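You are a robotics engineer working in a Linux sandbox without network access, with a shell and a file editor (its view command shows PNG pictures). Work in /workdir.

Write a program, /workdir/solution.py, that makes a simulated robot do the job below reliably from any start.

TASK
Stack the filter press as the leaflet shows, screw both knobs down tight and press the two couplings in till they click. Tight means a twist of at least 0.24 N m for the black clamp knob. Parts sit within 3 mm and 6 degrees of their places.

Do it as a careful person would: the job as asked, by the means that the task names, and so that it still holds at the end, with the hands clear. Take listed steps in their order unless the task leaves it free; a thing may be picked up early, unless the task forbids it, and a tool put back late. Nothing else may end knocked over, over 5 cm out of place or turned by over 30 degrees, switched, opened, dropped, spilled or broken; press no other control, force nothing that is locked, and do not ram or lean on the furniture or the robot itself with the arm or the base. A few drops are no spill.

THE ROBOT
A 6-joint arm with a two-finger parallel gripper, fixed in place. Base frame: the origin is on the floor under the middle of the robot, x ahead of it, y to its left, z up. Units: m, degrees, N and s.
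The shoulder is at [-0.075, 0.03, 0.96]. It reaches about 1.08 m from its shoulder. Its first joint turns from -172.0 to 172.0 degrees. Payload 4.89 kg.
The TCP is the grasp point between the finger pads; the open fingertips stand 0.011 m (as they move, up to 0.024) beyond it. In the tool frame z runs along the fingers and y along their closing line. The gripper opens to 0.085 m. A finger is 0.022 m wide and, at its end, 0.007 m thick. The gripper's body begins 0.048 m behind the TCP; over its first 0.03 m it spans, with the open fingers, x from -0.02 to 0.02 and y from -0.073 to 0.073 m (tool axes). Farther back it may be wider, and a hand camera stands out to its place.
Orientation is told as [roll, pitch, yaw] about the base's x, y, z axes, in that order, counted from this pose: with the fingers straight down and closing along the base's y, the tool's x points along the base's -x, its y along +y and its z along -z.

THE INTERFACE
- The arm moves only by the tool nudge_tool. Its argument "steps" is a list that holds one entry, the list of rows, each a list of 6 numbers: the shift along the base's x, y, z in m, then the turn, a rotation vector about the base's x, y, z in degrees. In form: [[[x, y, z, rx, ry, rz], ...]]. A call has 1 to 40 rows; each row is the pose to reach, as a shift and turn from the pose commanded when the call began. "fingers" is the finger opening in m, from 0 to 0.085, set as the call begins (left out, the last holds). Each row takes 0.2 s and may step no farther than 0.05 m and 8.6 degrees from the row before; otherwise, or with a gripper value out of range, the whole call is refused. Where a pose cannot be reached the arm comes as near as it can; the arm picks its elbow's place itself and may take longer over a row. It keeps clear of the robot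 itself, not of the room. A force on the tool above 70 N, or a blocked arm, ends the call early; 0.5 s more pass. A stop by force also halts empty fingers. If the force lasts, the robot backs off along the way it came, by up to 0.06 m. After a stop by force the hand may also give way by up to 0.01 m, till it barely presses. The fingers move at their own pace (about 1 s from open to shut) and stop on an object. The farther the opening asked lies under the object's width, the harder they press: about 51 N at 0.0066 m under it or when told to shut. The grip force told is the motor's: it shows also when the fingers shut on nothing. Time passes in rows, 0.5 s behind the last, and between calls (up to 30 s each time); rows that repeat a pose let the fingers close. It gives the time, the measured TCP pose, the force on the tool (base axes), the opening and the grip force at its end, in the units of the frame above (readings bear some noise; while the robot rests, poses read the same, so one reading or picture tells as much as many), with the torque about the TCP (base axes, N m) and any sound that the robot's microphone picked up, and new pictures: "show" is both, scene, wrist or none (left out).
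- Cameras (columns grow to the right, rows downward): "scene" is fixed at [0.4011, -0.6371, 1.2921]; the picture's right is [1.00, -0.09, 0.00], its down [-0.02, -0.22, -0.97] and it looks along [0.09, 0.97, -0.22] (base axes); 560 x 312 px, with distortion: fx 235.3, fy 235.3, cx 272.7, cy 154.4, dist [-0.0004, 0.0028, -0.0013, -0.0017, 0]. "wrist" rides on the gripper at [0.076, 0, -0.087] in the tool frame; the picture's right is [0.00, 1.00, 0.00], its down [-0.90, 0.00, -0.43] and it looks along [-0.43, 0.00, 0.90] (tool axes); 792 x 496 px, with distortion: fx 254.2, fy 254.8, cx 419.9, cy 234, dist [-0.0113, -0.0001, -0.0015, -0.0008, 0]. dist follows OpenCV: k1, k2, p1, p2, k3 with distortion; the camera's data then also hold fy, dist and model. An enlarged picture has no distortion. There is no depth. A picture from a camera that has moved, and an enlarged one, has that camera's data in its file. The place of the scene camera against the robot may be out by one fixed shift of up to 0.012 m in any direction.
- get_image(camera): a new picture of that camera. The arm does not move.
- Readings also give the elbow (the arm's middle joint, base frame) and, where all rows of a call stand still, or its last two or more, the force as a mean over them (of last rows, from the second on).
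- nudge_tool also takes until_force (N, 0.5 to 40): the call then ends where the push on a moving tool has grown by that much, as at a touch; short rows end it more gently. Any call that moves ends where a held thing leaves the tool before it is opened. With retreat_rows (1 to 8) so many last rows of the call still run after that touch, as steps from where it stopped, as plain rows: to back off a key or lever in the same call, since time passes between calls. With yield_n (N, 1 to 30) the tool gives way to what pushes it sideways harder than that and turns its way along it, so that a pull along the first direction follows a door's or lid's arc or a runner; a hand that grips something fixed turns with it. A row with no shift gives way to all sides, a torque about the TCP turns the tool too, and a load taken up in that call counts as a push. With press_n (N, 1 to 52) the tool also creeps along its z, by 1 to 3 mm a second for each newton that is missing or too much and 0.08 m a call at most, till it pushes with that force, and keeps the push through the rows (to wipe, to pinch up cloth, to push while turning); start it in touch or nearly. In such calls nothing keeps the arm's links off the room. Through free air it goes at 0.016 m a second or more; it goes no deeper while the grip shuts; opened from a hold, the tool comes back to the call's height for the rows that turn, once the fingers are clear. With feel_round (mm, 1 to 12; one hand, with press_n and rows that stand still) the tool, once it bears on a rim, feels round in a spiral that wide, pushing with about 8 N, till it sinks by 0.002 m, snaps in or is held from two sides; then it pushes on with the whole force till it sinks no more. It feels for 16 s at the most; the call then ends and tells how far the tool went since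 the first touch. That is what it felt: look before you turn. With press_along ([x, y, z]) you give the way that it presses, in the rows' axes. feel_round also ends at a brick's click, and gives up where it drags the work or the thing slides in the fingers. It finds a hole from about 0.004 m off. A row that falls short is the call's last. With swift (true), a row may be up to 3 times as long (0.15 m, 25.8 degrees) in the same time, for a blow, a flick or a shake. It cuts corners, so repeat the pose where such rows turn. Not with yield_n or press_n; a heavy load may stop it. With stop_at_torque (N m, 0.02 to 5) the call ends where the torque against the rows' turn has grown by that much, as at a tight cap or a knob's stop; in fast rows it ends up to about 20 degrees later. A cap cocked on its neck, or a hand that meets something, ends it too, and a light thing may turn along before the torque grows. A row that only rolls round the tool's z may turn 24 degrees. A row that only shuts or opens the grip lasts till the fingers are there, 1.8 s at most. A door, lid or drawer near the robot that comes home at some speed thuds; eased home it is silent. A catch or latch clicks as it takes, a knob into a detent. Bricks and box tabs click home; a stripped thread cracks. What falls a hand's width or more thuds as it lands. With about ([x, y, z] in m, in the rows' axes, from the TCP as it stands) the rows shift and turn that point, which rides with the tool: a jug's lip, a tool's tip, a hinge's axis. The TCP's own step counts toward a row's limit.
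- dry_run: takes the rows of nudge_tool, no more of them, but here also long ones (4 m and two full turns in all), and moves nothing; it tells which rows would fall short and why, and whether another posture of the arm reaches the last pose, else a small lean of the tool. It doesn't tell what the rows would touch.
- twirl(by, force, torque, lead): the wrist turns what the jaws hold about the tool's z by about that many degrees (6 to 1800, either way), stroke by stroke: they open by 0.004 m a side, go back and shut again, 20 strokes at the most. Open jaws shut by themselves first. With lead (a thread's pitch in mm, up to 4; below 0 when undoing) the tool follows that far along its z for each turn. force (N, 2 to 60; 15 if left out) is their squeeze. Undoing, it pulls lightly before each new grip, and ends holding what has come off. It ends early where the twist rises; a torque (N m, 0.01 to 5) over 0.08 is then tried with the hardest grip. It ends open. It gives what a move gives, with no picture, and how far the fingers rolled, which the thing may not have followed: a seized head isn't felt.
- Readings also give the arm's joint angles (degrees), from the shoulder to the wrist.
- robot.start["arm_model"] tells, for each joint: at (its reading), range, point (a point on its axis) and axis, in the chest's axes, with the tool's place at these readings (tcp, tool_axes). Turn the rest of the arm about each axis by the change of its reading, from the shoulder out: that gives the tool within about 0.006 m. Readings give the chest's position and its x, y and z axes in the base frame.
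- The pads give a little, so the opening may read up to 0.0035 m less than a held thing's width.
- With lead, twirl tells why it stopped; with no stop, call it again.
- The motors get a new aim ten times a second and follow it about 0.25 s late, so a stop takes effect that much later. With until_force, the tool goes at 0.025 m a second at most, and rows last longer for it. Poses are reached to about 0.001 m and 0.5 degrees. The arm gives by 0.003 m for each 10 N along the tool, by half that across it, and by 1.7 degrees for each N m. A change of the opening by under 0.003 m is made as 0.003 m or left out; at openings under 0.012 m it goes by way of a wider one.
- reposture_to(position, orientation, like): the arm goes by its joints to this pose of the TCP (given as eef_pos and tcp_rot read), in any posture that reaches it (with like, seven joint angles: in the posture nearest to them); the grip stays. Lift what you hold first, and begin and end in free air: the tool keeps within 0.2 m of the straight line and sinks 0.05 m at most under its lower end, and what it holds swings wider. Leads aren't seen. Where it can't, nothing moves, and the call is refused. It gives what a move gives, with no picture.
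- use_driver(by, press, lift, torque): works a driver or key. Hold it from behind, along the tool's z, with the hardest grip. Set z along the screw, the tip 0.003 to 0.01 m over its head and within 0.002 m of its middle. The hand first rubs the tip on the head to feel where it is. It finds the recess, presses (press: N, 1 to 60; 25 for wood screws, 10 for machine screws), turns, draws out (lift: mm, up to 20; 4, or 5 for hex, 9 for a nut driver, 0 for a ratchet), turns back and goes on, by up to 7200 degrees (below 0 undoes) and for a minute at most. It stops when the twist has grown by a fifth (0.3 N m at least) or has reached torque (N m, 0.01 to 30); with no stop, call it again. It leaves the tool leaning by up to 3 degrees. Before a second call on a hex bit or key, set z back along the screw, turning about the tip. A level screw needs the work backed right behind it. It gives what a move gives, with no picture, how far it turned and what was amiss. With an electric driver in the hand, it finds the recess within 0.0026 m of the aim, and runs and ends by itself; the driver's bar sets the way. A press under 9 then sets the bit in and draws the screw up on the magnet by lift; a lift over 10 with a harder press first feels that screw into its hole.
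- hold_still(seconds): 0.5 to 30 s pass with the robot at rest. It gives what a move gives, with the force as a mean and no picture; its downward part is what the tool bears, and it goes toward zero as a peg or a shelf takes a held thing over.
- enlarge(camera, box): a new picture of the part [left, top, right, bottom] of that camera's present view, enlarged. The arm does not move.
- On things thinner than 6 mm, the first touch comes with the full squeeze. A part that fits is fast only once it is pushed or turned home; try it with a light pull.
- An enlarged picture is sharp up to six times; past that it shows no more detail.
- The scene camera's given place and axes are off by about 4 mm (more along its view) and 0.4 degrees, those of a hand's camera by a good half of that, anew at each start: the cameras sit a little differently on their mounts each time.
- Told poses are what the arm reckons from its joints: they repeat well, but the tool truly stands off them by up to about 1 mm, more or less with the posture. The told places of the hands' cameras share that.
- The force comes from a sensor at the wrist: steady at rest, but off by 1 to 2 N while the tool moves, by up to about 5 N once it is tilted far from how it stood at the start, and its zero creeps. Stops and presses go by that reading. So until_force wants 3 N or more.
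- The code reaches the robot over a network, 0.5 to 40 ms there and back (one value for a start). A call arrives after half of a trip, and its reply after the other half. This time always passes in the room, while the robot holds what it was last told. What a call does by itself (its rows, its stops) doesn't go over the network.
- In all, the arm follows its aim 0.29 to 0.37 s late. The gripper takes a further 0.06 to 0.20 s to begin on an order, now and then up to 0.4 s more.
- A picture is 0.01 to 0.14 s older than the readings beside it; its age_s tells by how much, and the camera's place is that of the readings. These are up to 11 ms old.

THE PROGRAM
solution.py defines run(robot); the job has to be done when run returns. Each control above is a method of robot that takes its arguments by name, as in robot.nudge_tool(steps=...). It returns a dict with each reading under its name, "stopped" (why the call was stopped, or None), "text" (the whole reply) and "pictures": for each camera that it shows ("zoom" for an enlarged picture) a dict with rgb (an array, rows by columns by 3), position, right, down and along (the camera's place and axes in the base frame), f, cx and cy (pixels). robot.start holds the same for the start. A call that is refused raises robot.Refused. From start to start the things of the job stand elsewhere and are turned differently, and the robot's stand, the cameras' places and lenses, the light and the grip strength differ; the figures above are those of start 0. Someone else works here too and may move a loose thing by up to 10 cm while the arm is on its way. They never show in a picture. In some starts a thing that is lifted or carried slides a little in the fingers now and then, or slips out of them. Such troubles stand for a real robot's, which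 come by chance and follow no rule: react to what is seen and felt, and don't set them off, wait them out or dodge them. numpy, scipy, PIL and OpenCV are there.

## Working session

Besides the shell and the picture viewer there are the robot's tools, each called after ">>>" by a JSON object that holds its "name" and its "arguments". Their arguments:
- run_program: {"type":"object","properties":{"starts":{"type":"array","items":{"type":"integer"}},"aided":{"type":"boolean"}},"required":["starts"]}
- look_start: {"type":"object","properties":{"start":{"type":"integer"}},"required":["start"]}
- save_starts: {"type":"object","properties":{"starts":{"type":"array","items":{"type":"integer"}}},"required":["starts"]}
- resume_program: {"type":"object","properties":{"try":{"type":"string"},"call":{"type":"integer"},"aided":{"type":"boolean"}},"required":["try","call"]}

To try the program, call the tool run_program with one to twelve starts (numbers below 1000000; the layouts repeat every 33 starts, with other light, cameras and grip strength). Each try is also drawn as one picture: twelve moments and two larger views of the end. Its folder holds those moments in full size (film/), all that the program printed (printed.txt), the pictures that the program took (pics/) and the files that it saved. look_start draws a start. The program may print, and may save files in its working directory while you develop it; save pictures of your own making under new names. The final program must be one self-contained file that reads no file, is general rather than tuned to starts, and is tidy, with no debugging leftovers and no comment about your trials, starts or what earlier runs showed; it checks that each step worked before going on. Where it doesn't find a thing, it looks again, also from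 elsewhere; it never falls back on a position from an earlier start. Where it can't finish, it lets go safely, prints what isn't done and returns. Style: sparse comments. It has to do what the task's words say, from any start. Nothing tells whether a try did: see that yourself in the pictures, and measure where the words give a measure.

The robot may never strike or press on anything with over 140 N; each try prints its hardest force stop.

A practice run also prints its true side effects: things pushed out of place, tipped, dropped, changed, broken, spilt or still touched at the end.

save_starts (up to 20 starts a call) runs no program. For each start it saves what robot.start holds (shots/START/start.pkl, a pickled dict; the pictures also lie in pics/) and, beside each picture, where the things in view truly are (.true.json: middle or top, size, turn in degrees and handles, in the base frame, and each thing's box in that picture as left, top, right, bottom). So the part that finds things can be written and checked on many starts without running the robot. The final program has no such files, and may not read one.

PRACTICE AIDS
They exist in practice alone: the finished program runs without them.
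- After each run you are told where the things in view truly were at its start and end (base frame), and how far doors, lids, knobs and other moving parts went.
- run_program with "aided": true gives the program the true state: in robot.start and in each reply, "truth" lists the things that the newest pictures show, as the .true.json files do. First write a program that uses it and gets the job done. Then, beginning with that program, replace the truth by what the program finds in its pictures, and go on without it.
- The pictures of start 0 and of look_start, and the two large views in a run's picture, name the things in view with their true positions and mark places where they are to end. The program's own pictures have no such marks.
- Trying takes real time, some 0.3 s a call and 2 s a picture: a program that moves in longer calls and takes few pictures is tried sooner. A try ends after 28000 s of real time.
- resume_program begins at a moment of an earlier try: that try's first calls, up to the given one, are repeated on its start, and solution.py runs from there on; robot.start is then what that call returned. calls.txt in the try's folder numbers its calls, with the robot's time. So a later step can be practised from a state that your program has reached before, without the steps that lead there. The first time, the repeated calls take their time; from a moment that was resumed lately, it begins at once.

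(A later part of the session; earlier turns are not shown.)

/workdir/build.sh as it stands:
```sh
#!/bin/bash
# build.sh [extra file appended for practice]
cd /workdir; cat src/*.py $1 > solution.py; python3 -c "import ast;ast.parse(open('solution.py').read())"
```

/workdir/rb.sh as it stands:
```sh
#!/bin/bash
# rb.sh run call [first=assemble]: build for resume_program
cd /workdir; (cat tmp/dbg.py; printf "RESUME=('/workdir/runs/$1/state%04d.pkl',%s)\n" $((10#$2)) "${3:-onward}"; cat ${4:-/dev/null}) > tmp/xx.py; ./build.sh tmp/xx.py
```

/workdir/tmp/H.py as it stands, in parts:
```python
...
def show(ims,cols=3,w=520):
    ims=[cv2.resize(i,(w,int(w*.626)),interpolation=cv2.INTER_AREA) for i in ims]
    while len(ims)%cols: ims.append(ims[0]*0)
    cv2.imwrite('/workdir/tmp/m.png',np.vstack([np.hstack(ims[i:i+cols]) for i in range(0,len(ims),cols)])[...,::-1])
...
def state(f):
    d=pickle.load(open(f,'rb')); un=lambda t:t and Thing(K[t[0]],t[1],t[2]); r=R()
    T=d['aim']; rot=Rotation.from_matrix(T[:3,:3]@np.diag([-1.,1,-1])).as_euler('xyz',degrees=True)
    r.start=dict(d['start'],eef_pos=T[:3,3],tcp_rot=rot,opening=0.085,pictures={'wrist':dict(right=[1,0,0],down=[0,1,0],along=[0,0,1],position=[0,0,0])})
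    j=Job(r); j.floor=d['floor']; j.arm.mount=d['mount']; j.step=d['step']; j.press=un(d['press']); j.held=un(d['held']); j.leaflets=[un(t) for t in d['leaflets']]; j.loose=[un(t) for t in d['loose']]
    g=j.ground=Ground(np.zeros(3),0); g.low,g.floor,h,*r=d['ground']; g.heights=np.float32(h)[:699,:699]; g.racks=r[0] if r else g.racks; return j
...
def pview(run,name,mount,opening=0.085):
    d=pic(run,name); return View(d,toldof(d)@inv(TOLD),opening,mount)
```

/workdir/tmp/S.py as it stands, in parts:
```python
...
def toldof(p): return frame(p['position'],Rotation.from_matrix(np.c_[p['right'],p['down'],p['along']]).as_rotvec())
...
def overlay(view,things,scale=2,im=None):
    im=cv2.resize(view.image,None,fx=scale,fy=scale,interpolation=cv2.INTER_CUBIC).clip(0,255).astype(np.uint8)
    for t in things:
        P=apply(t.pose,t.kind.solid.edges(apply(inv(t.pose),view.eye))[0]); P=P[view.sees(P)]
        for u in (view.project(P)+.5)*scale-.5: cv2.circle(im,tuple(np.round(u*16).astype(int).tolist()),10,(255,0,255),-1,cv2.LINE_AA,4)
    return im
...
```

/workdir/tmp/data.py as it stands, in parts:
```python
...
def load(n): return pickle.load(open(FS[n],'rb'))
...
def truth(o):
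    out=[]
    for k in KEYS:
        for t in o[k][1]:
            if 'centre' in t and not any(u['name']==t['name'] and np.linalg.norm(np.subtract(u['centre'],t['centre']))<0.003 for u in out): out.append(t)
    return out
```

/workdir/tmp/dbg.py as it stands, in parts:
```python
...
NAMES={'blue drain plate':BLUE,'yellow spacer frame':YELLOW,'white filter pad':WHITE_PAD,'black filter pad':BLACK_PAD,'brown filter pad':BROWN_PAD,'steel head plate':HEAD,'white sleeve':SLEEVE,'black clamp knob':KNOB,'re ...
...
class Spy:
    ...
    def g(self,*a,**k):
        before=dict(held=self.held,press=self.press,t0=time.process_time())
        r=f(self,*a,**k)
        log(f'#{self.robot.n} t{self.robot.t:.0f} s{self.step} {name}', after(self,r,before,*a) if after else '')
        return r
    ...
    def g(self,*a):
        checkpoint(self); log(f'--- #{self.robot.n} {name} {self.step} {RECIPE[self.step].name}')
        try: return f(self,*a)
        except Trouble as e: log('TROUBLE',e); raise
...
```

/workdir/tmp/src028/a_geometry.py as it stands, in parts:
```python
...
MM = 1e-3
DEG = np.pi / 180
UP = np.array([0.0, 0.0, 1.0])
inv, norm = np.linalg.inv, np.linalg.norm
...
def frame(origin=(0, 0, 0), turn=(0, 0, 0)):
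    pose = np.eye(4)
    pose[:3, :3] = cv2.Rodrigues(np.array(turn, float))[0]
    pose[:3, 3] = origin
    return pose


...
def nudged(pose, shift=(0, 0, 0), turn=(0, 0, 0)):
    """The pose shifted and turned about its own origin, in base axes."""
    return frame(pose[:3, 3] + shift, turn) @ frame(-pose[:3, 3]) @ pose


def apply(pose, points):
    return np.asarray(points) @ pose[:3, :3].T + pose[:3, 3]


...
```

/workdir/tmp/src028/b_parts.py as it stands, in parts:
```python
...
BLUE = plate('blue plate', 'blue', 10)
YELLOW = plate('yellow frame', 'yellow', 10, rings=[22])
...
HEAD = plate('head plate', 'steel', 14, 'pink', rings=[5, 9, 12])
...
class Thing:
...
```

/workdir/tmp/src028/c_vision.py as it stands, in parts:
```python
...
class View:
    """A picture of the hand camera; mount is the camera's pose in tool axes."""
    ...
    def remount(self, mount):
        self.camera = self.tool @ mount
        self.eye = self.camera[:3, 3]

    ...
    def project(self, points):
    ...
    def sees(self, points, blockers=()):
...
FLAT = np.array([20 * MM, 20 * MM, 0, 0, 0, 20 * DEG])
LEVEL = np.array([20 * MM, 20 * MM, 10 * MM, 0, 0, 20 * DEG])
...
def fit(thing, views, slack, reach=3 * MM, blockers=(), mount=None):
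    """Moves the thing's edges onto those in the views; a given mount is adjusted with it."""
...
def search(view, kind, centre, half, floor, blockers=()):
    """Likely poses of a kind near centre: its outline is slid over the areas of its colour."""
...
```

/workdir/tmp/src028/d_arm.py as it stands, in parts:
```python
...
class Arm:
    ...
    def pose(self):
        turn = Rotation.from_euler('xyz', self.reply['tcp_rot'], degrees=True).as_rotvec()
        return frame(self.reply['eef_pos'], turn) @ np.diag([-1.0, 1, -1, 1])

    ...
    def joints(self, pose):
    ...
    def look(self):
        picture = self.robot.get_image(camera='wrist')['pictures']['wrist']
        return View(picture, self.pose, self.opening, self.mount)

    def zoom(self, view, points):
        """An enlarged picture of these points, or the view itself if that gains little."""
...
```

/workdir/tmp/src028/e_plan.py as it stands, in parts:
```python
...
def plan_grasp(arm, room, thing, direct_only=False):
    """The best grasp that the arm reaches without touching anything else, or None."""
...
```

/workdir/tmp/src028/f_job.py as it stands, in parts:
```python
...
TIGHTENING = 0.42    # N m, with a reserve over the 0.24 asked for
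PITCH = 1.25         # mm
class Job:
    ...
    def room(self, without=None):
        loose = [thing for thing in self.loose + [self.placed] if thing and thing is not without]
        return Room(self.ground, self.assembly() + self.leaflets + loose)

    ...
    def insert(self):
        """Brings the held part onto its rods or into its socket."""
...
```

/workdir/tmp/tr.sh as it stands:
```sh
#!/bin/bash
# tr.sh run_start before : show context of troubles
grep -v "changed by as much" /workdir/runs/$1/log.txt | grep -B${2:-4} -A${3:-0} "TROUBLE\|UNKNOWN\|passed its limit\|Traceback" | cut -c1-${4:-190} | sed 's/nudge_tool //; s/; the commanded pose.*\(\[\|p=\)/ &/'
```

```bash
cd /workdir; for s in 9 10 14; do echo == $s; tmp/tr.sh 028_start$s 3 1 230 | head -30; done
```

```text
== 9
--- #0 take_stock 0 blue plate
#38 t48 s0 calibrate floor 0.7401 mount [ 76.15   0.25 -89.54]
#50 t69 s0 survey cpu 28 leaflets [0.86] loose 16/16 blu0.84 blu0.75 blu0.66 whi0.71 yel0.87 yel0.79 yel0.73 bla0.60 bro0.72 hea0.71 sle0.75 sle0.61 kno0.65 kno0.63 gre0.56 red0.74
   UNKNOWN {'name': 'white filter pad', 'centre': [0.739, 0.377, 0.756], 'size': [0.114, 0.056, 0.004], 'yaw': -43.0, 'tilt': 0}
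#54   measure knob q0.87 d=[0.36 1.   0.  ] r=[0.   0.   0.42] err [0.99 0.   0.65]
--
#78 t141 s0 measure_held blue plate q0.87 d=[-0.06  1.1   0.09] r=[-0.23 -0.14 -0.19] err [ 0.31 -0.01  0.57]
#78 t141 s0 pick_up blue plate direct=True opening=0.056 F=22.9 lean=0
      #79 stop=stopped in row 14: the held thing left the tool ; the commanded pose is [] p=[0.427, 0.6, 0.8113] F=[0.4, -0.5, 0.8] open=0.0506 
TROUBLE stopped in row 14: the held thing left the tool; the commanded pose is now the measured one
--- #79 take_stock 0 blue plate
== 10
#307 t464 s8 sight q0.99 off [ 0.29 -0.03 -0.8 ] err [-0.59 -0.01 -0.16] seat err [-0.88  0.02  0.65]
--- #307 fit_next 9 head plate
#311   measure head plate NONE
TROUBLE the head plate is not where it was
--- #311 take_stock 9 head plate
== 14
#525 t1139 s14 insert 
#531   measure press q0.71 d=[-0.02  0.22  0.  ] r=[0.   0.   0.08] 
#535 t1159 s14 lower short 13.2 F=[0.7 0.1 1.5] d=[ 0.26 -0.28 13.24] r=[-0.28  0.   -0.05]
      #546 stop=stopped in row 4: the force on the tool passed its limit at 70 N (the  ['heard: snap'] p=[0.5125, 0.5697, 0.8296] F=[-1.8, -2.8, 4.6] open=0.0 
#547 t1177 s14 click_in -0.0003628169148902627
--
#631   measure head plate q0.77 d=[ 0.05 -0.18 -0.15] r=[0.   0.   0.08] err [-0.66 -0.81 -0.43]
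#635 t1321 s15 lower short 12.5 F=[ 0.7 -0.6  1.3] d=[ 0.16  0.11 12.54] r=[-0.   -0.14 -0.19]
#652 t1347 s15 click_in 0.003237183085109785
TROUBLE the red coupling does not come home
--- #652 take_stock 15 red coupling
TROUBLE the press is not where it was
--- #670 take_stock 15 red coupling
TROUBLE the press is not where it was
--- #687 take_stock 15 red coupling
#702 t1436 s15 survey cpu 6 leaflets [0.76] loose 0/1 
   UNKNOWN {'name': 'red inlet coupling', 'centre': [0.554, 0.611, 0.877], 'size': [0.017, 0.017, 0.046], 'yaw': -150.0, 'tilt': 2}
#706   measure press q0.70 d=[-1.79 -0.11  0.  ] r=[ 0.    0.   -0.15] 
--
#733   measure press q0.79 d=[0.19 0.07 0.  ] r=[0.   0.   0.02] 
#734   measure head plate q0.77 d=[-0.04 -0.06 -0.3 ] r=[0.   0.   0.11] err [-0.35 -0.71 -0.57]
#738 t1501 s15 lower short 12.2 F=[ 0.3 -0.4  0.7] d=[ 0.15  0.61 12.24] r=[ 0.35 -0.36 -0.03]
      #747 stop=stopped in row 4: the force on the tool passed its limit at 70 N (the  ['heard: snap'] p=[0.5537, 0.6105, 0.9196] F=[-0.6, -1.2, 2.4] open=0.0 
#748 t1516 s15 click_in -0.0003628169148902627
```

```bash
cd /workdir; sed -n '/--- #592 take_stock/,$p' runs/028_start7/log.txt | cut -c1-200 | head -12; cat > tmp/t13.py <<'EOF'
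import sys; sys.path.insert(0,'/workdir/tmp')
from H import *
for n in ('0535','0559','0584'):
    j=state(f'runs/028_start7/state{n}.pkl'); t=j.loose[0]; g=plan_grasp(j.arm,j.room(t),t); print(g.cost,g.direct,g.opening,g.pose[:3,3],j.arm.joints(g.pose)/DEG, j.arm.joints(nudged(g.pose,0.03*UP))/DEG)
import glob
f=sorted(glob.glob('runs/028_start7/state*.pkl'))[-1]; j=state(f); t=j.loose[0]; g=plan_grasp(j.arm,j.room(t),t); print(f,g.cost,g.direct,g.opening,g.pose[:3,3],j.arm.joints(g.pose)/DEG)
print(pickle.load(open(f,'rb'))['start']['arm_model']['range'])
EOF
python3 tmp/t13.py
```

```text
--- #592 take_stock 15 red coupling
#608 t1319 s15 survey cpu 3 leaflets [1.0] loose 1/1 red0.71
--- #608 fit_next 15 red coupling
#613   measure red coupling q0.64 d=[-0.66  0.85  0.  ] r=[-0.   -0.    0.24] err [-0.65  0.14 -0.07]
#616 t1339 s15 lower short 0.0 F=[ 0.1 -0.5  1.1] d=[0.49 0.18 2.24] r=[-0.35  0.11  0.04]
#620 t1343 s15 measure_held red coupling q0.77 d=[ 1.06  0.18 -0.65] r=[-0.03  0.12  0.02] err [-0.46 -0.02  0.9 ]
#620 t1343 s15 pick_up red coupling direct=True opening=0.0163 F=25.0 lean=45
#625 t1355 s15 measure_held red coupling q0.75 d=[-0.14 -0.1   0.09] r=[ 0.04  0.08 -0.08] err [-1.15 -0.26  0.89]
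      #629 nudge_tool stop=stopped in row 3: the force on the tool changed by as much as was aske [] p=[0.7033, -0.1105, 0.8951] F=[-0.7, 0.1, 1.4] open=0.0163 
#629 t1361 s15 lower short 5.1 F=[-0.7  0.1  1.4] d=[-0.4   0.37  5.06] r=[ 0.06 -0.11 -0.04]
#638 t1371 s15 plug_in True
#638 t1371 s15 insert 
3.485966609893761 True 0.032 [ 0.4989 -0.0183  0.7666] [-32.6141  52.0207 155.0748 247.8023  68.8739 157.2698] [-32.6141  42.892  156.9115 240.5103  68.8739 157.2698]
3.484665856530803 True 0.032 [ 0.4986 -0.0184  0.7666] [-32.9365  52.0242 155.17   247.6839  68.398  156.6736] [-32.9365  42.8671 157.0064 240.3631  68.398  156.6736]
3.4852947438331054 True 0.032 [ 0.499  -0.0183  0.7666] [-32.7553  51.9796 155.0861 247.6609  68.6274 156.9618] [-32.7553  42.8449 156.9199 240.36    68.6274 156.9618]
runs/028_start7/state0608.pkl 3.4849651892443636 True 0.032 [ 0.4987 -0.0183  0.7666] [-32.8428  52.0164 155.1418 247.6983  68.507  156.8108]
[[-170.0, 170.0], [-95.0, 112.0], [0.0, 0.0], [2.0, 164.0], [-66.0, 273.0], [-170.0, 170.0], [-175.0, 175.0]]
```

```bash
cd /workdir; grep -v "changed by as much" runs/028_start3/log.txt | grep -v "measure_held\|lower short 0.0\|sight\|insert \|measure press q" | cut -c1-210 | awk 'NR<=42 || /TROUBLE|UNKNOWN|survey|NONE/' | head -90
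```

```text
--- #0 take_stock 0 blue plate
#39 t52 s0 calibrate floor 0.7393 mount [ 75.1    0.45 -87.63]
#51 t73 s0 survey cpu 30 leaflets [0.73] loose 16/16 blu0.69 blu0.64 blu0.59 whi0.60 yel0.70 yel0.65 yel0.63 bla0.56 bro0.69 hea0.76 sle0.62 sle0.58 kno0.66 kno0.64 gre0.55 red0.60
   UNKNOWN {'name': 'white sleeve', 'centre': [0.742, 0.317, 0.751], 'size': [0.018, 0.018, 0.022], 'yaw': -6.0, 'tilt': 0}
#56   measure red coupling q0.61 d=[ 0.98 -1.35  0.  ] r=[-0.   -0.    0.35] err [-0.88  0.1  -0.78]
#63 t122 s0 pick_up red coupling direct=False opening=0.0164 F=31.9 lean=4
#67 t130 s0 lower short 14.7 F=[0.  0.  0.3] d=[ 0.14  0.24 14.67] r=[ 0.1   0.17 -0.28]
TROUBLE the red coupling may not lie flat
--- #69 take_stock 0 blue plate
TROUBLE the press is not where it was
--- #87 take_stock 0 blue plate
#102 t192 s0 survey cpu 24 leaflets [0.83] loose 16/16 blu0.75 blu0.74 blu0.71 whi0.64 yel0.87 yel0.81 yel0.73 bla0.56 bro0.64 hea0.79 sle0.64 sle0.55 kno0.63 kno0.61 gre0.57 red0.58
   UNKNOWN {'name': 'white sleeve', 'centre': [0.742, 0.313, 0.751], 'size': [0.018, 0.018, 0.022], 'yaw': -7.0, 'tilt': 0}
--- #102 fit_next 0 blue plate
#106   measure blue plate q0.98 d=[0.76 0.77 0.35] r=[ 0.    0.   -1.01] err [-0.87  0.32 -0.37]
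#113 t233 s0 pick_up blue plate direct=True opening=0.056 F=31.5 lean=0
--- #134 fit_next 1 white pad
#138   measure white pad q0.95 d=[ 0.78 -0.91 -1.08] r=[ 0.    0.   -0.56] err [-0.38  0.59 -0.58]
#145 t273 s1 pick_up white pad direct=True opening=0.0556 F=16.2 lean=0
--- #160 fit_next 2 yellow frame
#164   measure yellow frame q0.98 d=[1.37 0.82 0.43] r=[0.   0.   0.94] err [-0.41  0.28 -0.29]
#171 t312 s2 pick_up yellow frame direct=True opening=0.056 F=31.7 lean=0
--- #186 fit_next 3 blue plate
#190   measure blue plate q0.99 d=[1.83 0.85 0.09] r=[0.   0.   0.33] err [ 0.28  0.12 -0.63]
#197 t348 s3 pick_up blue plate direct=True opening=0.056 F=35.1 lean=0
--- #212 fit_next 4 black pad
#216   measure black pad q0.96 d=[-0.45 -1.43 -1.13] r=[0.   0.   1.22] err [-0.31  0.25 -0.56]
#223 t383 s4 pick_up black pad direct=True opening=0.056 F=15.7 lean=0
--- #238 fit_next 5 yellow frame
#243   measure yellow frame q0.95 d=[1.72 1.03 0.23] r=[0.   0.   0.29] err [-0.01  0.54 -0.49]
#250 t424 s5 pick_up yellow frame direct=True opening=0.056 F=35.8 lean=0
--- #266 fit_next 6 blue plate
#271   measure blue plate q0.98 d=[ 2.79 -3.04 -0.25] r=[0.   0.   0.87] err [-0.13  0.41 -0.97]
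#278 t467 s6 pick_up blue plate direct=False opening=0.056 F=31.6 lean=12
#284 t477 s6 put_down 
#288   measure blue plate q0.97 d=[-0.1  -0.51 -0.06] r=[ 0.    0.   -0.27] err [-0.69  0.41 -0.78]
#295 t488 s6 pick_up blue plate direct=True opening=0.056 F=31.2 lean=0
--- #311 fit_next 7 brown pad
#315   measure brown pad q0.98 d=[ 0.44 -0.41 -1.68] r=[0.   0.   0.88] err [-0.21  0.04 -0.81]
#322 t526 s7 pick_up brown pad direct=True opening=0.0556 F=15.8 lean=0
--- #337 fit_next 8 yellow frame
#341   measure yellow frame q1.00 d=[ 0.8  -0.39 -0.08] r=[ 0.    0.   -0.49] err [-1.13 -0.15 -0.81]
#410   measure sleeve NONE
TROUBLE the sleeve is not where it was
#426 t675 s10 survey cpu 12 leaflets [0.68] loose 6/6 sle0.60 sle0.56 kno0.77 kno0.59 gre0.57 red0.53
   UNKNOWN {'name': 'white sleeve', 'centre': [0.634, 0.188, 0.751], 'size': [0.018, 0.018, 0.022], 'yaw': 33.0, 'tilt': 0}
   UNKNOWN {'name': 'white sleeve', 'centre': [0.742, 0.313, 0.751], 'size': [0.018, 0.018, 0.022], 'yaw': -7.0, 'tilt': 0}
#430   measure sleeve NONE
TROUBLE the sleeve is not where it was
#446 t720 s10 survey cpu 15 leaflets [0.82] loose 6/6 sle0.66 sle0.62 kno0.71 kno0.59 gre0.56 red0.58
   UNKNOWN {'name': 'green outlet coupling', 'centre': [0.542, 0.367, 0.748], 'size': [0.017, 0.017, 0.046], 'yaw': 103.0, 'tilt': 90}
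#573   measure green coupling NONE
TROUBLE the green coupling is not where it was
TROUBLE the press is not where it was
#606 t1310 s14 survey cpu 5 leaflets [0.72] loose 2/2 gre0.60 red0.56
```

```bash
cd /workdir; ls runs/028_start3/pics | grep wrist.png | head -22 | tr '\n' ' '; cat tmp/data.py; ls runs/013_start* -d | head -3; python3 - <<'EOF'
import sys; sys.path.insert(0,'/workdir/tmp')
from H import *
j=state('runs/028_start3/state0051.pkl')
for t in j.loose: print(t.kind.name,t.middle,round(t.quality,2))
import os
names=sorted(f[:-4] for f in os.listdir('runs/028_start3/pics') if f.endswith('wrist.png'))
print(names[11:19])
vs=[pview('028_start3',n,j.arm.mount) for n in names[11:17]]
ims=[overlay(v,j.loose+[j.press],2) for v in vs]
show([ims[0],ims[1],ims[3],ims[4]],2,900)
EOF
```

```text
000_wrist.png 007_wrist.png 010_wrist.png 013_wrist.png 017_wrist.png 020_wrist.png 023_wrist.png 027_wrist.png 030_wrist.png 034_wrist.png 037_wrist.png 041_wrist.png 044_wrist.png 048_wrist.png 050_wrist.png 053_wrist.png 055_wrist.png 058_wrist.png 060_wrist.png 066_wrist.png 074_wrist.png 078_wrist.png import pickle,glob,re,numpy as np
FS={int(re.search(r'start(\d+)',f)[1]):f for f in glob.glob('/workdir/runs/01[3-6]_start*/survey.pkl')}
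def load(n): return pickle.load(open(FS[n],'rb'))
KEYS=['over','s0','s1','s2','s3','s4','s5','leaf']
def truth(o):
    out=[]
    for k in KEYS:
        for t in o[k][1]:
            if 'centre' in t and not any(u['name']==t['name'] and np.linalg.norm(np.subtract(u['centre'],t['centre']))<0.003 for u in out): out.append(t)
    return out
runs/013_start11
runs/013_start17Traceback (most recent call last):
  File "<stdin>", line 3, in <module>
  File "/workdir/tmp/H.py", line 21, in state
    d=pickle.load(open(f,'rb')); un=lambda t:t and Thing(K[t[0]],t[1],t[2]); r=R()
                  ~~~~^^^^^^^^
FileNotFoundError: [Errno 2] No such file or directory: 'runs/028_start3/state0051.pkl'
```

View /workdir/tmp/m.png

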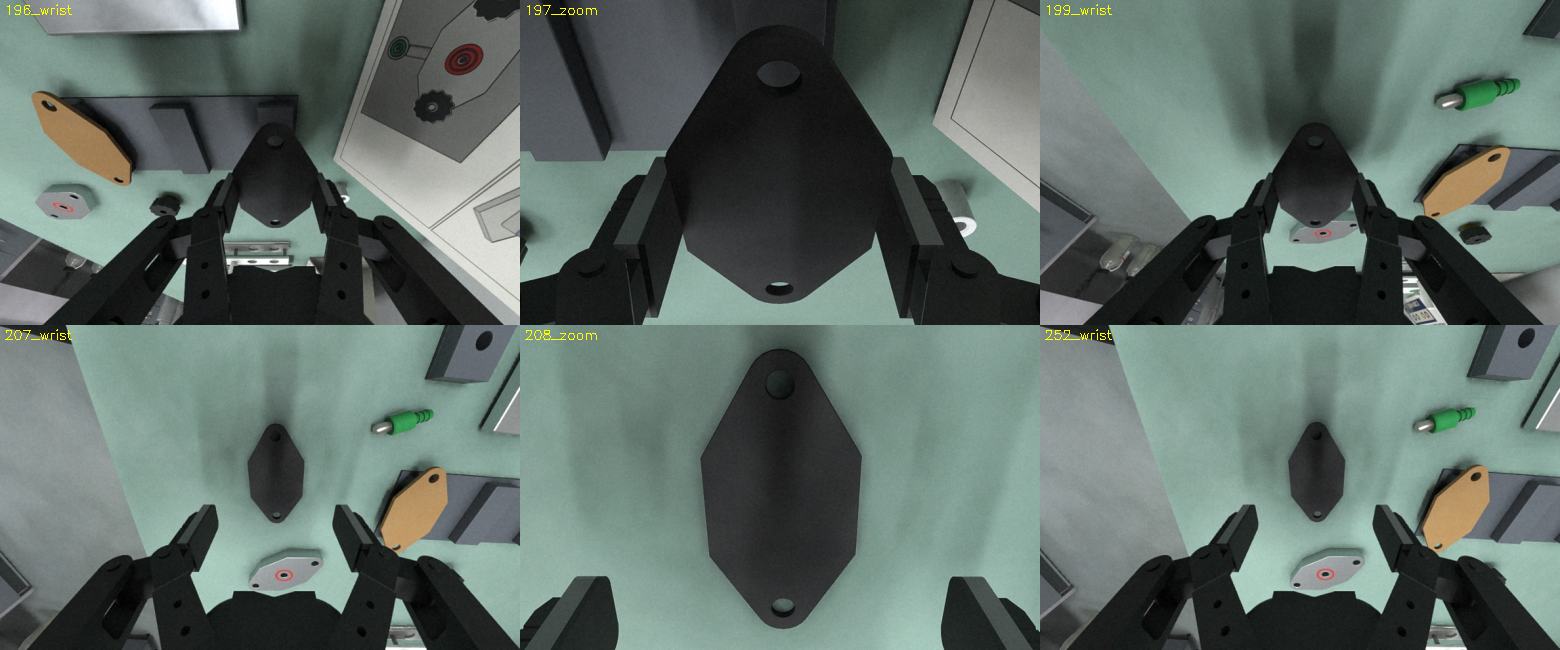

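```bash
cd /workdir; ls runs/028_start3/state* | head -3; python3 - <<'EOF'
import sys; sys.path.insert(0,'/workdir/tmp')
from H import *
j=state('runs/028_start3/state0102.pkl')
for t in j.loose: print(t.kind.name,t.middle,round(t.quality,2))
import os
names=sorted(f[:-4] for f in os.listdir('runs/028_start3/pics') if f.endswith('wrist.png'))
print(names[11:45])
vs=[pview('028_start3',n,j.arm.mount) for n in names[11:17]]
ims=[overlay(v,j.loose+[j.press],2) for v in vs]
show([ims[0],ims[1],ims[3],ims[4]],2,900)
EOF
```

```text
runs/028_start3/state0069.pkl
runs/028_start3/state0087.pkl
runs/028_start3/state0102.pkl
blue plate [0.5541 0.7834 0.7443] 0.75
blue plate [0.4574 0.7195 0.7443] 0.74
blue plate [0.3594 0.6093 0.7443] 0.71
white pad [0.7308 0.4585 0.7565] 0.64
yellow frame [0.5251 0.9042 0.7443] 0.87
yellow frame [0.3693 0.8435 0.7443] 0.81
yellow frame [0.2782 0.7635 0.7443] 0.73
black pad [0.8091 0.5057 0.7566] 0.56
brown pad [0.6543 0.4114 0.7569] 0.64
head plate [0.4457 0.4449 0.7463] 0.79
sleeve [0.6359 0.1896 0.7503] 0.64
sleeve [0.6248 0.1966 0.7639] 0.55
knob [0.9028 0.3385 0.7498] 0.63
knob [0.8793 0.3952 0.7498] 0.61
green coupling [0.5427 0.3685 0.7472] 0.57
red coupling [0.7486 0.3462 0.7472] 0.58
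['041_wrist', '044_wrist', '048_wrist', '050_wrist', '053_wrist', '055_wrist', '058_wrist', '060_wrist', '066_wrist', '074_wrist', '078_wrist', '090_wrist', '092_wrist', '094_wrist', '097_wrist', '099_wrist', '101_wrist', '104_wrist', '109_wrist', '112_wrist', '114_wrist', '116_wrist', '118_wrist', '121_wrist', '125_wrist', '133_wrist', '137_wrist', '141_wrist', '144_wrist', '154_wrist', '156_wrist', '160_wrist', '168_wrist', '172_wrist']
```

View /workdir/tmp/m.png

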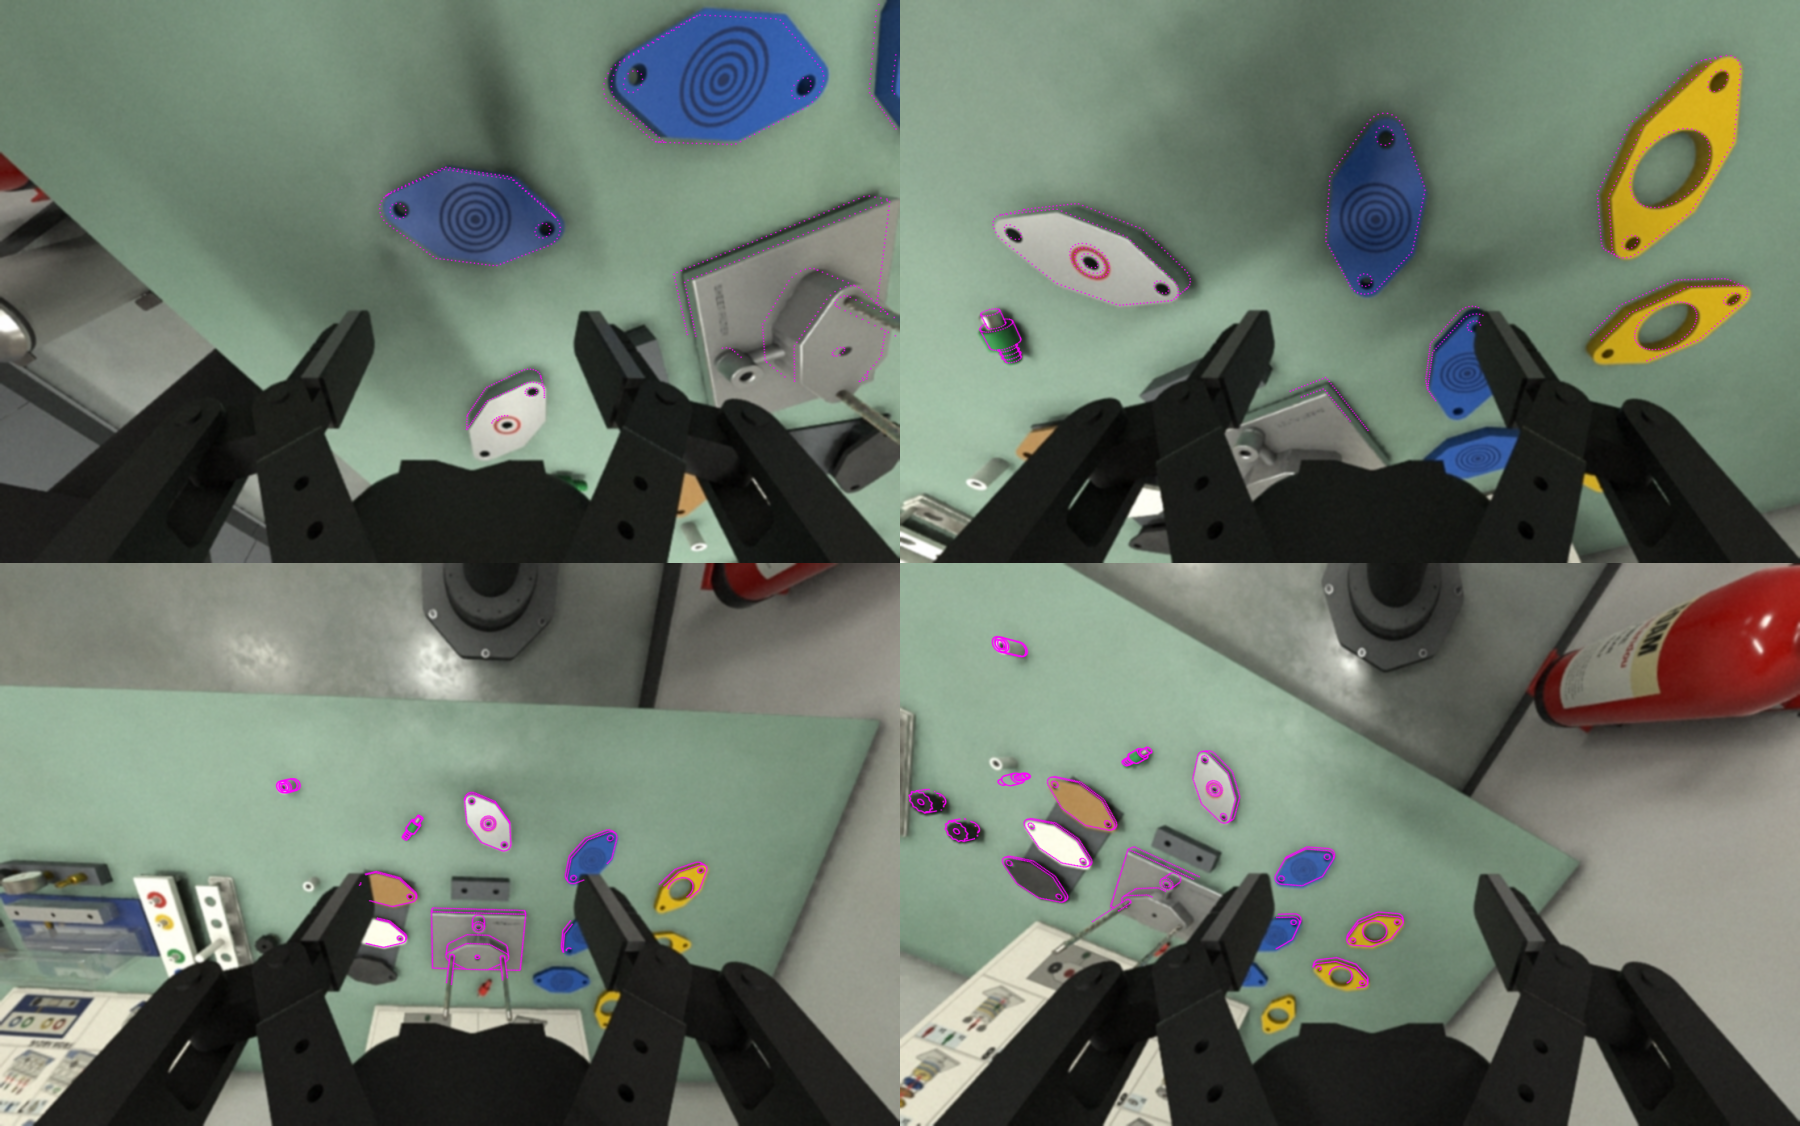

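```bash
cd /workdir; export OMP_NUM_THREADS=1; cat > tmp/sv.py <<'EOF'
import sys,os,re; sys.path.insert(0,'/workdir/tmp')
from H import *
def first_survey(run):
    log=open(f'/workdir/runs/{run}/log.txt').read()
    m=re.search(r'calibrate floor ([\d.]+)',log)
    j=state(sorted(glob.glob(f'/workdir/runs/{run}/state*.pkl'))[0])
    names=sorted((f[:-4] for f in os.listdir(f'/workdir/runs/{run}/pics') if f.endswith('wrist.png')),key=lambda s:int(s.split('_')[0]))
    allp=set(os.listdir(f'/workdir/runs/{run}/pics'))
    zoomed=lambda n: f'{int(n.split("_")[0])+1:03d}_zoom.png' in allp
    for i in range(3,len(names)):
        if not any(zoomed(n) for n in names[i:i+6]) and zoomed(names[i+6]) : break
    return j,[pview(run,n,j.arm.mount) for n in names[i:i+6]],names[:i]
def true_things(n):
    out=[]
    for u in truth(load(n%33)):
        k=NAMES.get(u['name'])
        if k is None: continue
        pose=frame(u['centre'],u['yaw']*DEG*UP)
        if k.form=='coupling': continue
        out.append(Thing(k,pose@frame(-k.height/2*UP)))
    return out
EOF
cat > tmp/t14.py <<'EOF'
from sv import *
for n in (3,14,0,5,9):
    j,vs,_=first_survey(f'028_start{n}')
    T=[t for t in true_things(n) if t.kind in (BLUE,YELLOW,HEAD)]
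    T=[fit(t,vs,FLAT,3*MM) for t in T]
    print(n,'floor',j.floor,'q',np.mean([t.quality for t in T]).round(2),vs[0].focal,vs[0].distortion)
    for v in vs:
        r=[(v.project(t.middle),v.project(fit(t,[v],FLAT,4*MM).middle)-v.project(t.middle),fit(t,[v],FLAT,4*MM).quality) for t in T if v.sees(t.cloud).mean()>0.8]
        print('   ',' '.join(f'({p[0]:.0f},{p[1]:.0f}):{d[0]:+.1f},{d[1]:+.1f} q{q:.2f}' for p,d,q in r))
EOF
cd tmp; python3 t14.py
```

```text
3 floor 0.7392775359329052 q 0.66 [254.2 254.8] [-0.0113, -0.0001, -0.0015, -0.0008, 0]
    (666,189):+0.2,-0.3 q0.99 (762,182):+0.3,-1.0 q0.99 (677,259):+1.0,-0.9 q0.99 (756,243):+0.8,-0.8 q0.96 (722,317):+1.0,-0.7 q0.94 (563,197):-0.1,-0.7 q0.85
    (519,260):+0.1,+0.5 q0.92 (430,229):-0.2,-0.1 q0.91
    (356,268):+0.0,+1.1 q0.91 (418,323):+0.2,+0.5 q0.94 (278,199):+0.2,+0.7 q0.95
    (350,65):-1.7,+1.3 q0.90 (435,153):-1.1,+0.4 q0.86 (326,159):-0.3,+1.3 q0.90 (400,208):-0.6,+0.7 q0.92 (296,205):-0.7,+1.3 q0.97 (341,251):-0.3,+0.9 q0.92
    (560,50):-1.4,+0.4 q0.99 (656,99):-1.0,-0.7 q0.94 (535,156):-0.1,-0.1 q0.98 (614,175):-0.5,-0.4 q0.94 (505,214):-0.5,+0.4 q0.95 (549,244):-0.2,-0.1 q0.96
    (751,67):+0.2,-1.8 q0.99 (712,147):-0.6,-0.6 q0.94
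14 floor 0.7397264648298735 q 0.68 [254.2 254.8] [-0.0113, -0.0001, -0.0015, -0.0008, 0]
    (620,157):+0.4,+0.7 q0.98 (727,120):+0.2,+0.6 q0.98 (661,223):-0.2,+1.1 q0.99 (669,290):-0.4,+0.5 q0.97 (740,311):-0.9,+0.9 q1.00 (464,195):+0.5,+0.8 q0.94
    (487,216):+0.0,-0.1 q0.95 (582,224):-0.1,-0.2 q0.99 (337,189):+0.1,+0.1 q0.90
    (337,214):+0.1,-0.9 q0.94 (421,261):-0.0,-1.1 q0.92 (433,375):-0.7,-0.1 q1.00 (195,114):+0.1,-1.0 q0.98
    (435,47):+1.6,-2.6 q1.00 (319,104):+0.5,-1.7 q0.95 (450,223):+0.3,-0.2 q0.91 (298,189):+0.7,-1.6 q0.96 (352,259):+0.1,-1.3 q0.99
    (531,99):+0.9,-0.2 q0.99 (676,166):+0.8,+1.0 q0.95 (509,193):+0.9,-0.5 q0.97 (562,244):+0.3,-0.2 q0.97
    (720,119):+1.5,+0.4 q0.95
0 floor 0.7395707041805534 q 0.8 [254.2 254.8] [-0.0113, -0.0001, -0.0015, -0.0008, 0]
    (650,203):+0.1,+0.9 q0.94 (644,93):+0.2,+0.5 q0.99 (666,242):-0.2,+0.8 q0.95 (762,226):+0.2,+1.1 q0.94 (671,281):-0.3,+0.7 q0.98 (747,300):-0.2,+0.7 q1.00 (383,268):-0.2,+0.1 q0.95
    (501,267):-0.0,+0.3 q0.93 (523,167):+0.1,-0.2 q0.88 (235,226):+0.0,-0.3 q0.90
    (336,269):-0.5,-0.3 q0.90 (385,186):-0.3,-0.7 q1.00 (396,355):-0.4,-0.3 q0.99 (65,97):-0.3,-1.0 q0.94
    (319,67):-0.3,-0.9 q0.98 (317,132):-0.3,-0.9 q1.00 (407,197):-0.0,-0.4 q0.80 (305,180):-0.0,-0.9 q0.98 (363,254):-0.1,-0.8 q0.94
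    (531,60):+0.6,-0.1 q1.00 (528,127):+0.2,-0.1 q0.97 (623,156):+0.6,+0.2 q0.94 (515,181):+0.3,-0.2 q0.92 (573,234):+0.3,-0.1 q0.99
    (743,35):+1.0,+0.5 q0.94 (726,104):+0.8,+0.4 q0.90 (350,59):+0.3,+0.2 q0.98
5 floor 0.739901839563453 q 0.78 [254.2 254.8] [-0.0113, -0.0001, -0.0015, -0.0008, 0]
    (681,245):-0.6,+1.1 q0.98 (755,123):-1.0,+1.3 q0.94 (576,194):-0.0,+0.7 q0.93 (758,204):-0.9,+1.2 q0.99 (670,158):-0.3,+0.9 q0.96 (407,277):-0.2,+0.5 q0.95
    (602,234):-0.3,+0.2 q0.94 (440,231):+0.1,+0.0 q0.99 (528,234):+0.0,+0.1 q0.96 (259,243):-0.5,-0.3 q0.97
    (436,278):-0.2,-0.0 q0.97 (290,206):-0.0,-0.2 q0.97 (403,334):-0.5,+0.0 q0.98 (371,248):-0.0,-0.2 q0.98 (92,128):-1.0,-1.0 q0.95
    (333,149):+0.1,-0.8 q0.93 (457,80):+0.9,-0.9 q1.00 (415,171):+0.3,-0.7 q0.87 (424,245):+0.0,-0.4 q0.97
    (541,141):+0.3,-0.1 q0.98 (631,127):+0.3,-0.0 q0.94 (641,204):+0.1,+0.2 q0.96
    (384,78):+0.5,+0.1 q0.99
9 floor 0.740149005209614 q 0.7 [254.2 254.8] [-0.0113, -0.0001, -0.0015, -0.0008, 0]
    (657,200):+0.0,+1.3 q0.99 (691,103):+0.2,+0.5 q1.00 (569,175):+0.5,+0.8 q0.90 (708,228):-0.3,+1.3 q0.94 (680,283):-0.7,+0.9 q0.98
    (560,195):+0.1,-0.1 q0.98 (441,212):+0.2,+0.2 q0.88
    (345,272):-0.6,-0.3 q0.92 (412,227):+0.0,-0.9 q0.93 (296,190):+0.0,-0.4 q0.98 (365,325):-0.8,-0.5 q1.00 (64,240):-1.2,-1.0 q0.80
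    (333,76):+0.0,-1.0 q0.95 (367,159):-0.1,-1.1 q0.85 (317,192):-0.3,-1.3 q0.91 (425,235):-0.3,-0.5 q0.91
    (541,64):+1.0,+0.0 q0.98 (576,134):+0.6,-0.1 q0.91 (523,189):+0.3,-0.3 q0.92 (641,191):+0.4,+0.3 q0.93 (236,184):+0.1,-0.3 q0.86
    (735,109):+0.8,+0.5 q0.95 (426,213):+0.3,+0.5 q0.88
```

```bash
cd /workdir; export OMP_NUM_THREADS=1; cat > tmp/t15.py <<'EOF'
from sv import *
for n in (3,14,0,5,9):
    run=f'028_start{n}'; j,vs,cal=first_survey(run)
    T=[t for t in true_things(n) if t.kind in (BLUE,YELLOW,HEAD)]
    zs=[]
    for c in cal[2:]:
        w=pic(run,c); z=pic(run,f'{int(c[:3])+1:03d}_zoom') if os.path.exists(f'/workdir/runs/{run}/pics/{int(c[:3])+1:03d}_zoom.png') else None
        if z: zs.append(View(z,toldof(w)@inv(TOLD),0.085,j.arm.mount))
    plate=max((fit(t,zs,LEVEL,3*MM) for t in T),key=lambda t:t.quality*all(z.sees(t.cloud).mean()>.3 for z in zs))
    m=j.arm.mount.copy()
    p=fit(plate,zs+vs,LEVEL,3*MM,mount=m); p=fit(p,zs+vs,LEVEL,3*MM,mount=m)
    d=inv(j.arm.mount)@m; d0=inv(TOLD)@j.arm.mount
    print(n,len(zs),'q',plate.quality.round(2),p.quality.round(2),'change',d[:3,3]*1e3,Rotation.from_matrix(d[:3,:3]).as_rotvec()/DEG,'cal-told',d0[:3,3]*1e3,Rotation.from_matrix(d0[:3,:3]).as_rotvec()/DEG,'q after',np.mean([fit(t,vs,FLAT,3*MM).quality for t in T]).round(2))
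    for r in (-.6,-.4,-.2,0,.2,.4,.6):
        for v in vs: v.remount(j.arm.mount@frame(turn=(0,0,r*DEG)))
        print(f'   {r}:{np.mean([fit(t,vs,FLAT,3*MM).quality for t in T]):.2f}',end='')
    print()
EOF
cd tmp; python3 t15.py
```

```text
3 11 q 0.88 0.93 change [ 0.3682 -0.0298  0.1373] [ 0.063  -0.162   0.3029] cal-told [ 0.4494  1.0815 -0.1794] [ 0.2798  0.3111 -0.4904] q after 0.94
   -0.6:0.47   -0.4:0.48   -0.2:0.54   0:0.66   0.2:0.91   0.4:0.88   0.6:0.64
14 11 q 0.88 0.93 change [ 0.2311 -0.3627 -0.078 ] [-0.0471  0.0748 -0.375 ] cal-told [-0.1653 -1.1738  2.8141] [ 0.1372 -0.1558  0.6175] q after 0.95
   -0.6:0.80   -0.4:0.95   -0.2:0.91   0:0.68   0.2:0.53   0.4:0.49   0.6:0.49
0 10 q 0.89 0.92 change [ 0.1877 -0.5576  0.1488] [-0.0951 -0.0579 -0.1838] cal-told [0.0535 0.1567 2.6733] [-0.0411  0.      0.4639] q after 0.94
   -0.6:0.60   -0.4:0.82   -0.2:0.93   0:0.80   0.2:0.55   0.4:0.49   0.6:0.47
5 11 q 0.88 0.93 change [-0.4282  0.0404  0.2129] [ 0.0965  0.1543 -0.2458] cal-told [ 0.9389 -0.6918 -0.3104] [-0.2882 -0.3881  0.2092] q after 0.93
   -0.6:0.61   -0.4:0.84   -0.2:0.91   0:0.78   0.2:0.59   0.4:0.51   0.6:0.47
9 11 q 0.8 0.91 change [-0.0287 -0.4216  0.3829] [ 0.0202  0.0674 -0.3081] cal-told [ 0.2488  0.9531 -2.3583] [ 0.2301 -0.0048  0.3225] q after 0.91
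   -0.6:0.66   -0.4:0.87   -0.2:0.88   0:0.70   0.2:0.54   0.4:0.49   0.6:0.48
```

```bash
cd /workdir
sed -n '/#87 t143 s1 pick_up/,/fit_next 2 /p' runs/028_start7/log.txt | cut -c1-200 | tail -12; grep -h -B1 "s1[23] lower short [1-9]" runs/028_start*/log.txt | grep "lower short" | cut -c1-120
cat > tmp/e2.py <<'EOF'
VERBOSE=True
def first(j):
    r=j.robot; log(r.start['text']); log(r.r.start.get('truth'))
    j.arm.aim=j.arm.pose; v=j.arm.look(); j.arm.zoom(v,apply(j.arm.pose,np.array([[.03,.03,0],[-.03,-.03,.03]]))); log([u for u in r.truth if 'knob' in u['name']])
    r.enlarge(camera='scene',box=[200,100,480,256])
    x=r.hold_still(seconds=1); log(x['text'])
    x=r.twirl(by=60,force=15,torque=TIGHTENING,lead=PITCH); log(x['text']); j.arm.reply=x
    v=j.arm.look(); j.arm.zoom(v,apply(j.arm.pose,np.array([[.03,.03,0],[-.03,-.03,.03]]))); log([u for u in r.truth if 'knob' in u['name']])
RESUME=('/workdir/runs/028_start11/state0411.pkl',first)
EOF
./rb.sh 028_start11 411 onward tmp/e2.py
```

```text
#87 t143 s1 pick_up white pad direct=True opening=0.0555 F=17.8 lean=0
#91 t153 s1 measure_held white pad q0.91 d=[-0.07 -0.08  0.  ] r=[-0.25  0.03 -0.07] err [ 0.48 -0.56  0.64]
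      #94 nudge_tool stop=stopped in row 6: the force on the tool changed by as much as was aske [] p=[0.7233, -0.1104, 0.8915] F=[0.0, -0.2, 0.4] open=0.0555 
#94 t158 s1 lower short 77.5 F=[ 0.  -0.2  0.4] d=[ 0.37 -0.23 77.51] r=[ 0.19 -0.1  -0.28]
#94 t158 s1 insert 
      #95 nudge_tool stop=None ['heard: thud'] p=[0.7232, -0.1104, 0.8916] F=[0.1, -0.3, 0.3] open=0.0699 
#100   measure press q0.91 d=[ 0.15 -0.22  0.  ] r=[ 0.    0.   -0.04] 
#102 t164 s1 sight q0.98 off [-0.4  -0.31 -0.02] err [-0.15 -0.69 -0.02] seat err [ 0.26 -0.38 -0.01]
--- #102 fit_next 2 yellow frame
#438 t657 s12 lower short 4.7 F=[0.4 0.6 0.6] d=[-0.44  0.37  4.66] r=[-0.1  -0.09  0.32]
#466 t864 s13 lower short 4.7 F=[ 1.1 -0.3  0.1] d=[0.44 0.02 4.71] r=[ 0.13 -0.1   0.05]
#392 t588 s12 lower short 4.3 F=[0.5 0.7 1. ] d=[-0.18  0.13  4.34] r=[-0.02 -0.1  -0.06]
#417 t794 s13 lower short 3.1 F=[-0.8 -1.4 -1.2] d=[-0.3  -0.16  3.11] r=[ 0.37 -0.08 -0.12]
#437 t823 s13 lower short 4.8 F=[ 0.6 -0.3  0.1] d=[-0.33  0.03  4.77] r=[ 0.17 -0.04 -0.01]
#440 t676 s12 lower short 4.1 F=[0.1 0.3 0.5] d=[-0.14 -0.02  4.11] r=[ 0.11 -0.07 -0.05]
#468 t892 s13 lower short 4.3 F=[ 0.  -0.6  0.2] d=[-0.17  0.25  4.27] r=[ 0.26 -0.02 -0.09]
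#401 t591 s12 lower short 4.5 F=[0.3 1.  0.4] d=[-0.36  0.84  4.55] r=[-0.1  -0.24 -0.06]
#427 t793 s13 lower short 3.6 F=[-1.2  0.7 -1.4] d=[0.16 0.14 3.65] r=[ 0.1  -0.2   0.36]
#447 t824 s13 lower short 4.9 F=[-0.5  3.8 -4. ] d=[-0.49  0.82  4.93] r=[ 0.11  0.22 -0.24]
#492 t926 s13 lower short 4.7 F=[ 0.   1.2 -0.7] d=[-0.03  0.34  4.67] r=[-0.29 -0.12 -0.11]
#437 t667 s12 lower short 4.5 F=[0.6 0.4 0.3] d=[-0.11 -0.49  4.54] r=[ 0.09 -0.08 -0.13]
#482 t898 s13 lower short 4.7 F=[ 0.1 -0.5  0.9] d=[ 0.69 -0.2   4.68] r=[-0.34 -0.09 -0.04]
#417 t626 s12 lower short 4.6 F=[0.5 0.3 0.6] d=[0.12 0.65 4.64] r=[ 0.15 -0.07 -0.24]
#445 t830 s13 lower short 4.7 F=[1.2 0.5 1. ] d=[0.26 0.08 4.68] r=[0.07 0.01 0.45]
#526 t846 s12 lower short 4.3 F=[-0.4  0.6  0.8] d=[0.09 0.43 4.27] r=[ 0.31  0.24 -0.22]
#554 t1051 s13 lower short 4.2 F=[-0.2 -0.2  0.9] d=[-0.13  0.28  4.16] r=[-0.07  0.04 -0.04]
#407 t599 s12 lower short 3.7 F=[ 0.7 -0.2  0.9] d=[0.16 0.06 3.74] r=[-0.1  -0.03  0.28]
#452 t825 s13 lower short 4.1 F=[ 0.2 -0.4 -0.1] d=[ 0.16 -0.01  4.08] r=[-0.1   0.1  -0.06]
#460 t717 s12 lower short 4.2 F=[ 0.4 -0.4  1.2] d=[-0.15  0.02  4.16] r=[ 0.3   0.05 -0.1 ]
#486 t930 s13 lower short 2.7 F=[-1.  -1.   1.2] d=[ 0.24 -0.46  2.67] r=[ 0.11 -0.34  0.02]
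#506 t961 s13 lower short 4.3 F=[-0.1 -1.1  0.8] d=[0.27 0.28 4.3 ] r=[ 0.07  0.03 -0.04]
#401 t596 s12 lower short 4.4 F=[ 1.4 -0.6  1.1] d=[-0.28  0.55  4.38] r=[-0.05 -0.05  0.21]
#429 t807 s13 lower short 4.8 F=[-0.5  0.9 -1.3] d=[0.04 0.08 4.81] r=[0.33 0.02 0.46]
#442 t668 s12 lower short 4.2 F=[0.3 0.8 0.4] d=[ 0.1  -0.06  4.23] r=[-0.1  -0.05  0.03]
#468 t875 s13 lower short 2.1 F=[ 1.2 -0.3  2.3] d=[-0.36  0.32  2.1 ] r=[-0.1  -0.18 -0.22]
#488 t906 s13 lower short 4.8 F=[ 0.2 -0.4  1. ] d=[ 0.5  -0.29  4.76] r=[ 0.13  0.22 -0.2 ]
```

>>> {"name": "resume_program", "arguments": {"try": "028_start11", "call": 447, "aided": true}}

```text
start 11: the program ran to its end; ended at 832 s after 7 calls; force stops 0; side effects: none; picture: runs/031_start11/film.png
truly, at the start (base frame, m): blue drain plate middle [0.461, 0.32, 0.745], turned -180.0 degrees; white filter pad middle [0.714, 0.356, 0.756], turned -47.0 degrees; yellow spacer frame middle [0.318, 0.492, 0.745], turned 132.0 degrees; blue drain plate middle [0.409, 0.626, 0.745], turned 34.0 degrees; black filter pad middle [0.78, 0.417, 0.756], turned -47.0 degrees; yellow spacer frame middle [0.206, 0.77, 0.745], turned 122.0 degrees; blue drain plate middle [0.536, 0.676, 0.745], turned -44.0 degrees; brown filter pad middle [0.648, 0.294, 0.756], turned -47.0 degrees; yellow spacer frame middle [0.388, 0.832, 0.745], turned -146.0 degrees; steel head plate middle [0.831, 0.277, 0.747], turned -3.0 degrees; white sleeve middle [0.66, 0.576, 0.751], turned 107.0 degrees; white sleeve middle [0.934, 0.443, 0.751], turned 13.0 degrees; black clamp knob middle [0.507, 0.161, 0.75], turned -19.0 degrees; black clamp knob middle [1.044, 0.409, 0.75], turned 156.0 degrees; red inlet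 coupling middle [0.356, 0.55, 0.748], turned 31.0 degrees; green outlet coupling middle [0.413, 0.452, 0.748], turned -35.0 degrees
truly, at the end (base frame, m): blue drain plate middle [0.589, 0.504, 0.829], turned 135.0 degrees; yellow spacer frame middle [0.589, 0.504, 0.843], turned -44.0 degrees; blue drain plate middle [0.589, 0.504, 0.781], turned -45.0 degrees; black filter pad middle [0.589, 0.504, 0.812], turned -44.0 degrees; yellow spacer frame middle [0.589, 0.504, 0.819], turned -45.0 degrees; blue drain plate middle [0.589, 0.504, 0.805], turned -45.0 degrees; brown filter pad middle [0.589, 0.504, 0.836], turned -45.0 degrees; yellow spacer frame middle [0.589, 0.504, 0.795], turned 135.0 degrees; steel head plate middle [0.589, 0.505, 0.855], turned -45.0 degrees; white sleeve middle [0.62, 0.472, 0.873], turned 55.0 degrees; black clamp knob middle [0.557, 0.536, 0.894], turned -21.0 degrees; black clamp knob middle [0.621, 0.472, 0.902], turned 149.0 degrees; green outlet coupling middle [0.413, 0.452, 0.748], turned -35.0 degrees; filter press base middle [0.58, 0.495, 0.817], turned -45.0 degrees; coupling block middle [0.501, 0.416, 0.749], turned -45.0 degrees; pad rest middle [0.714, 0.356, 0.747], turned -47.0 degrees
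```

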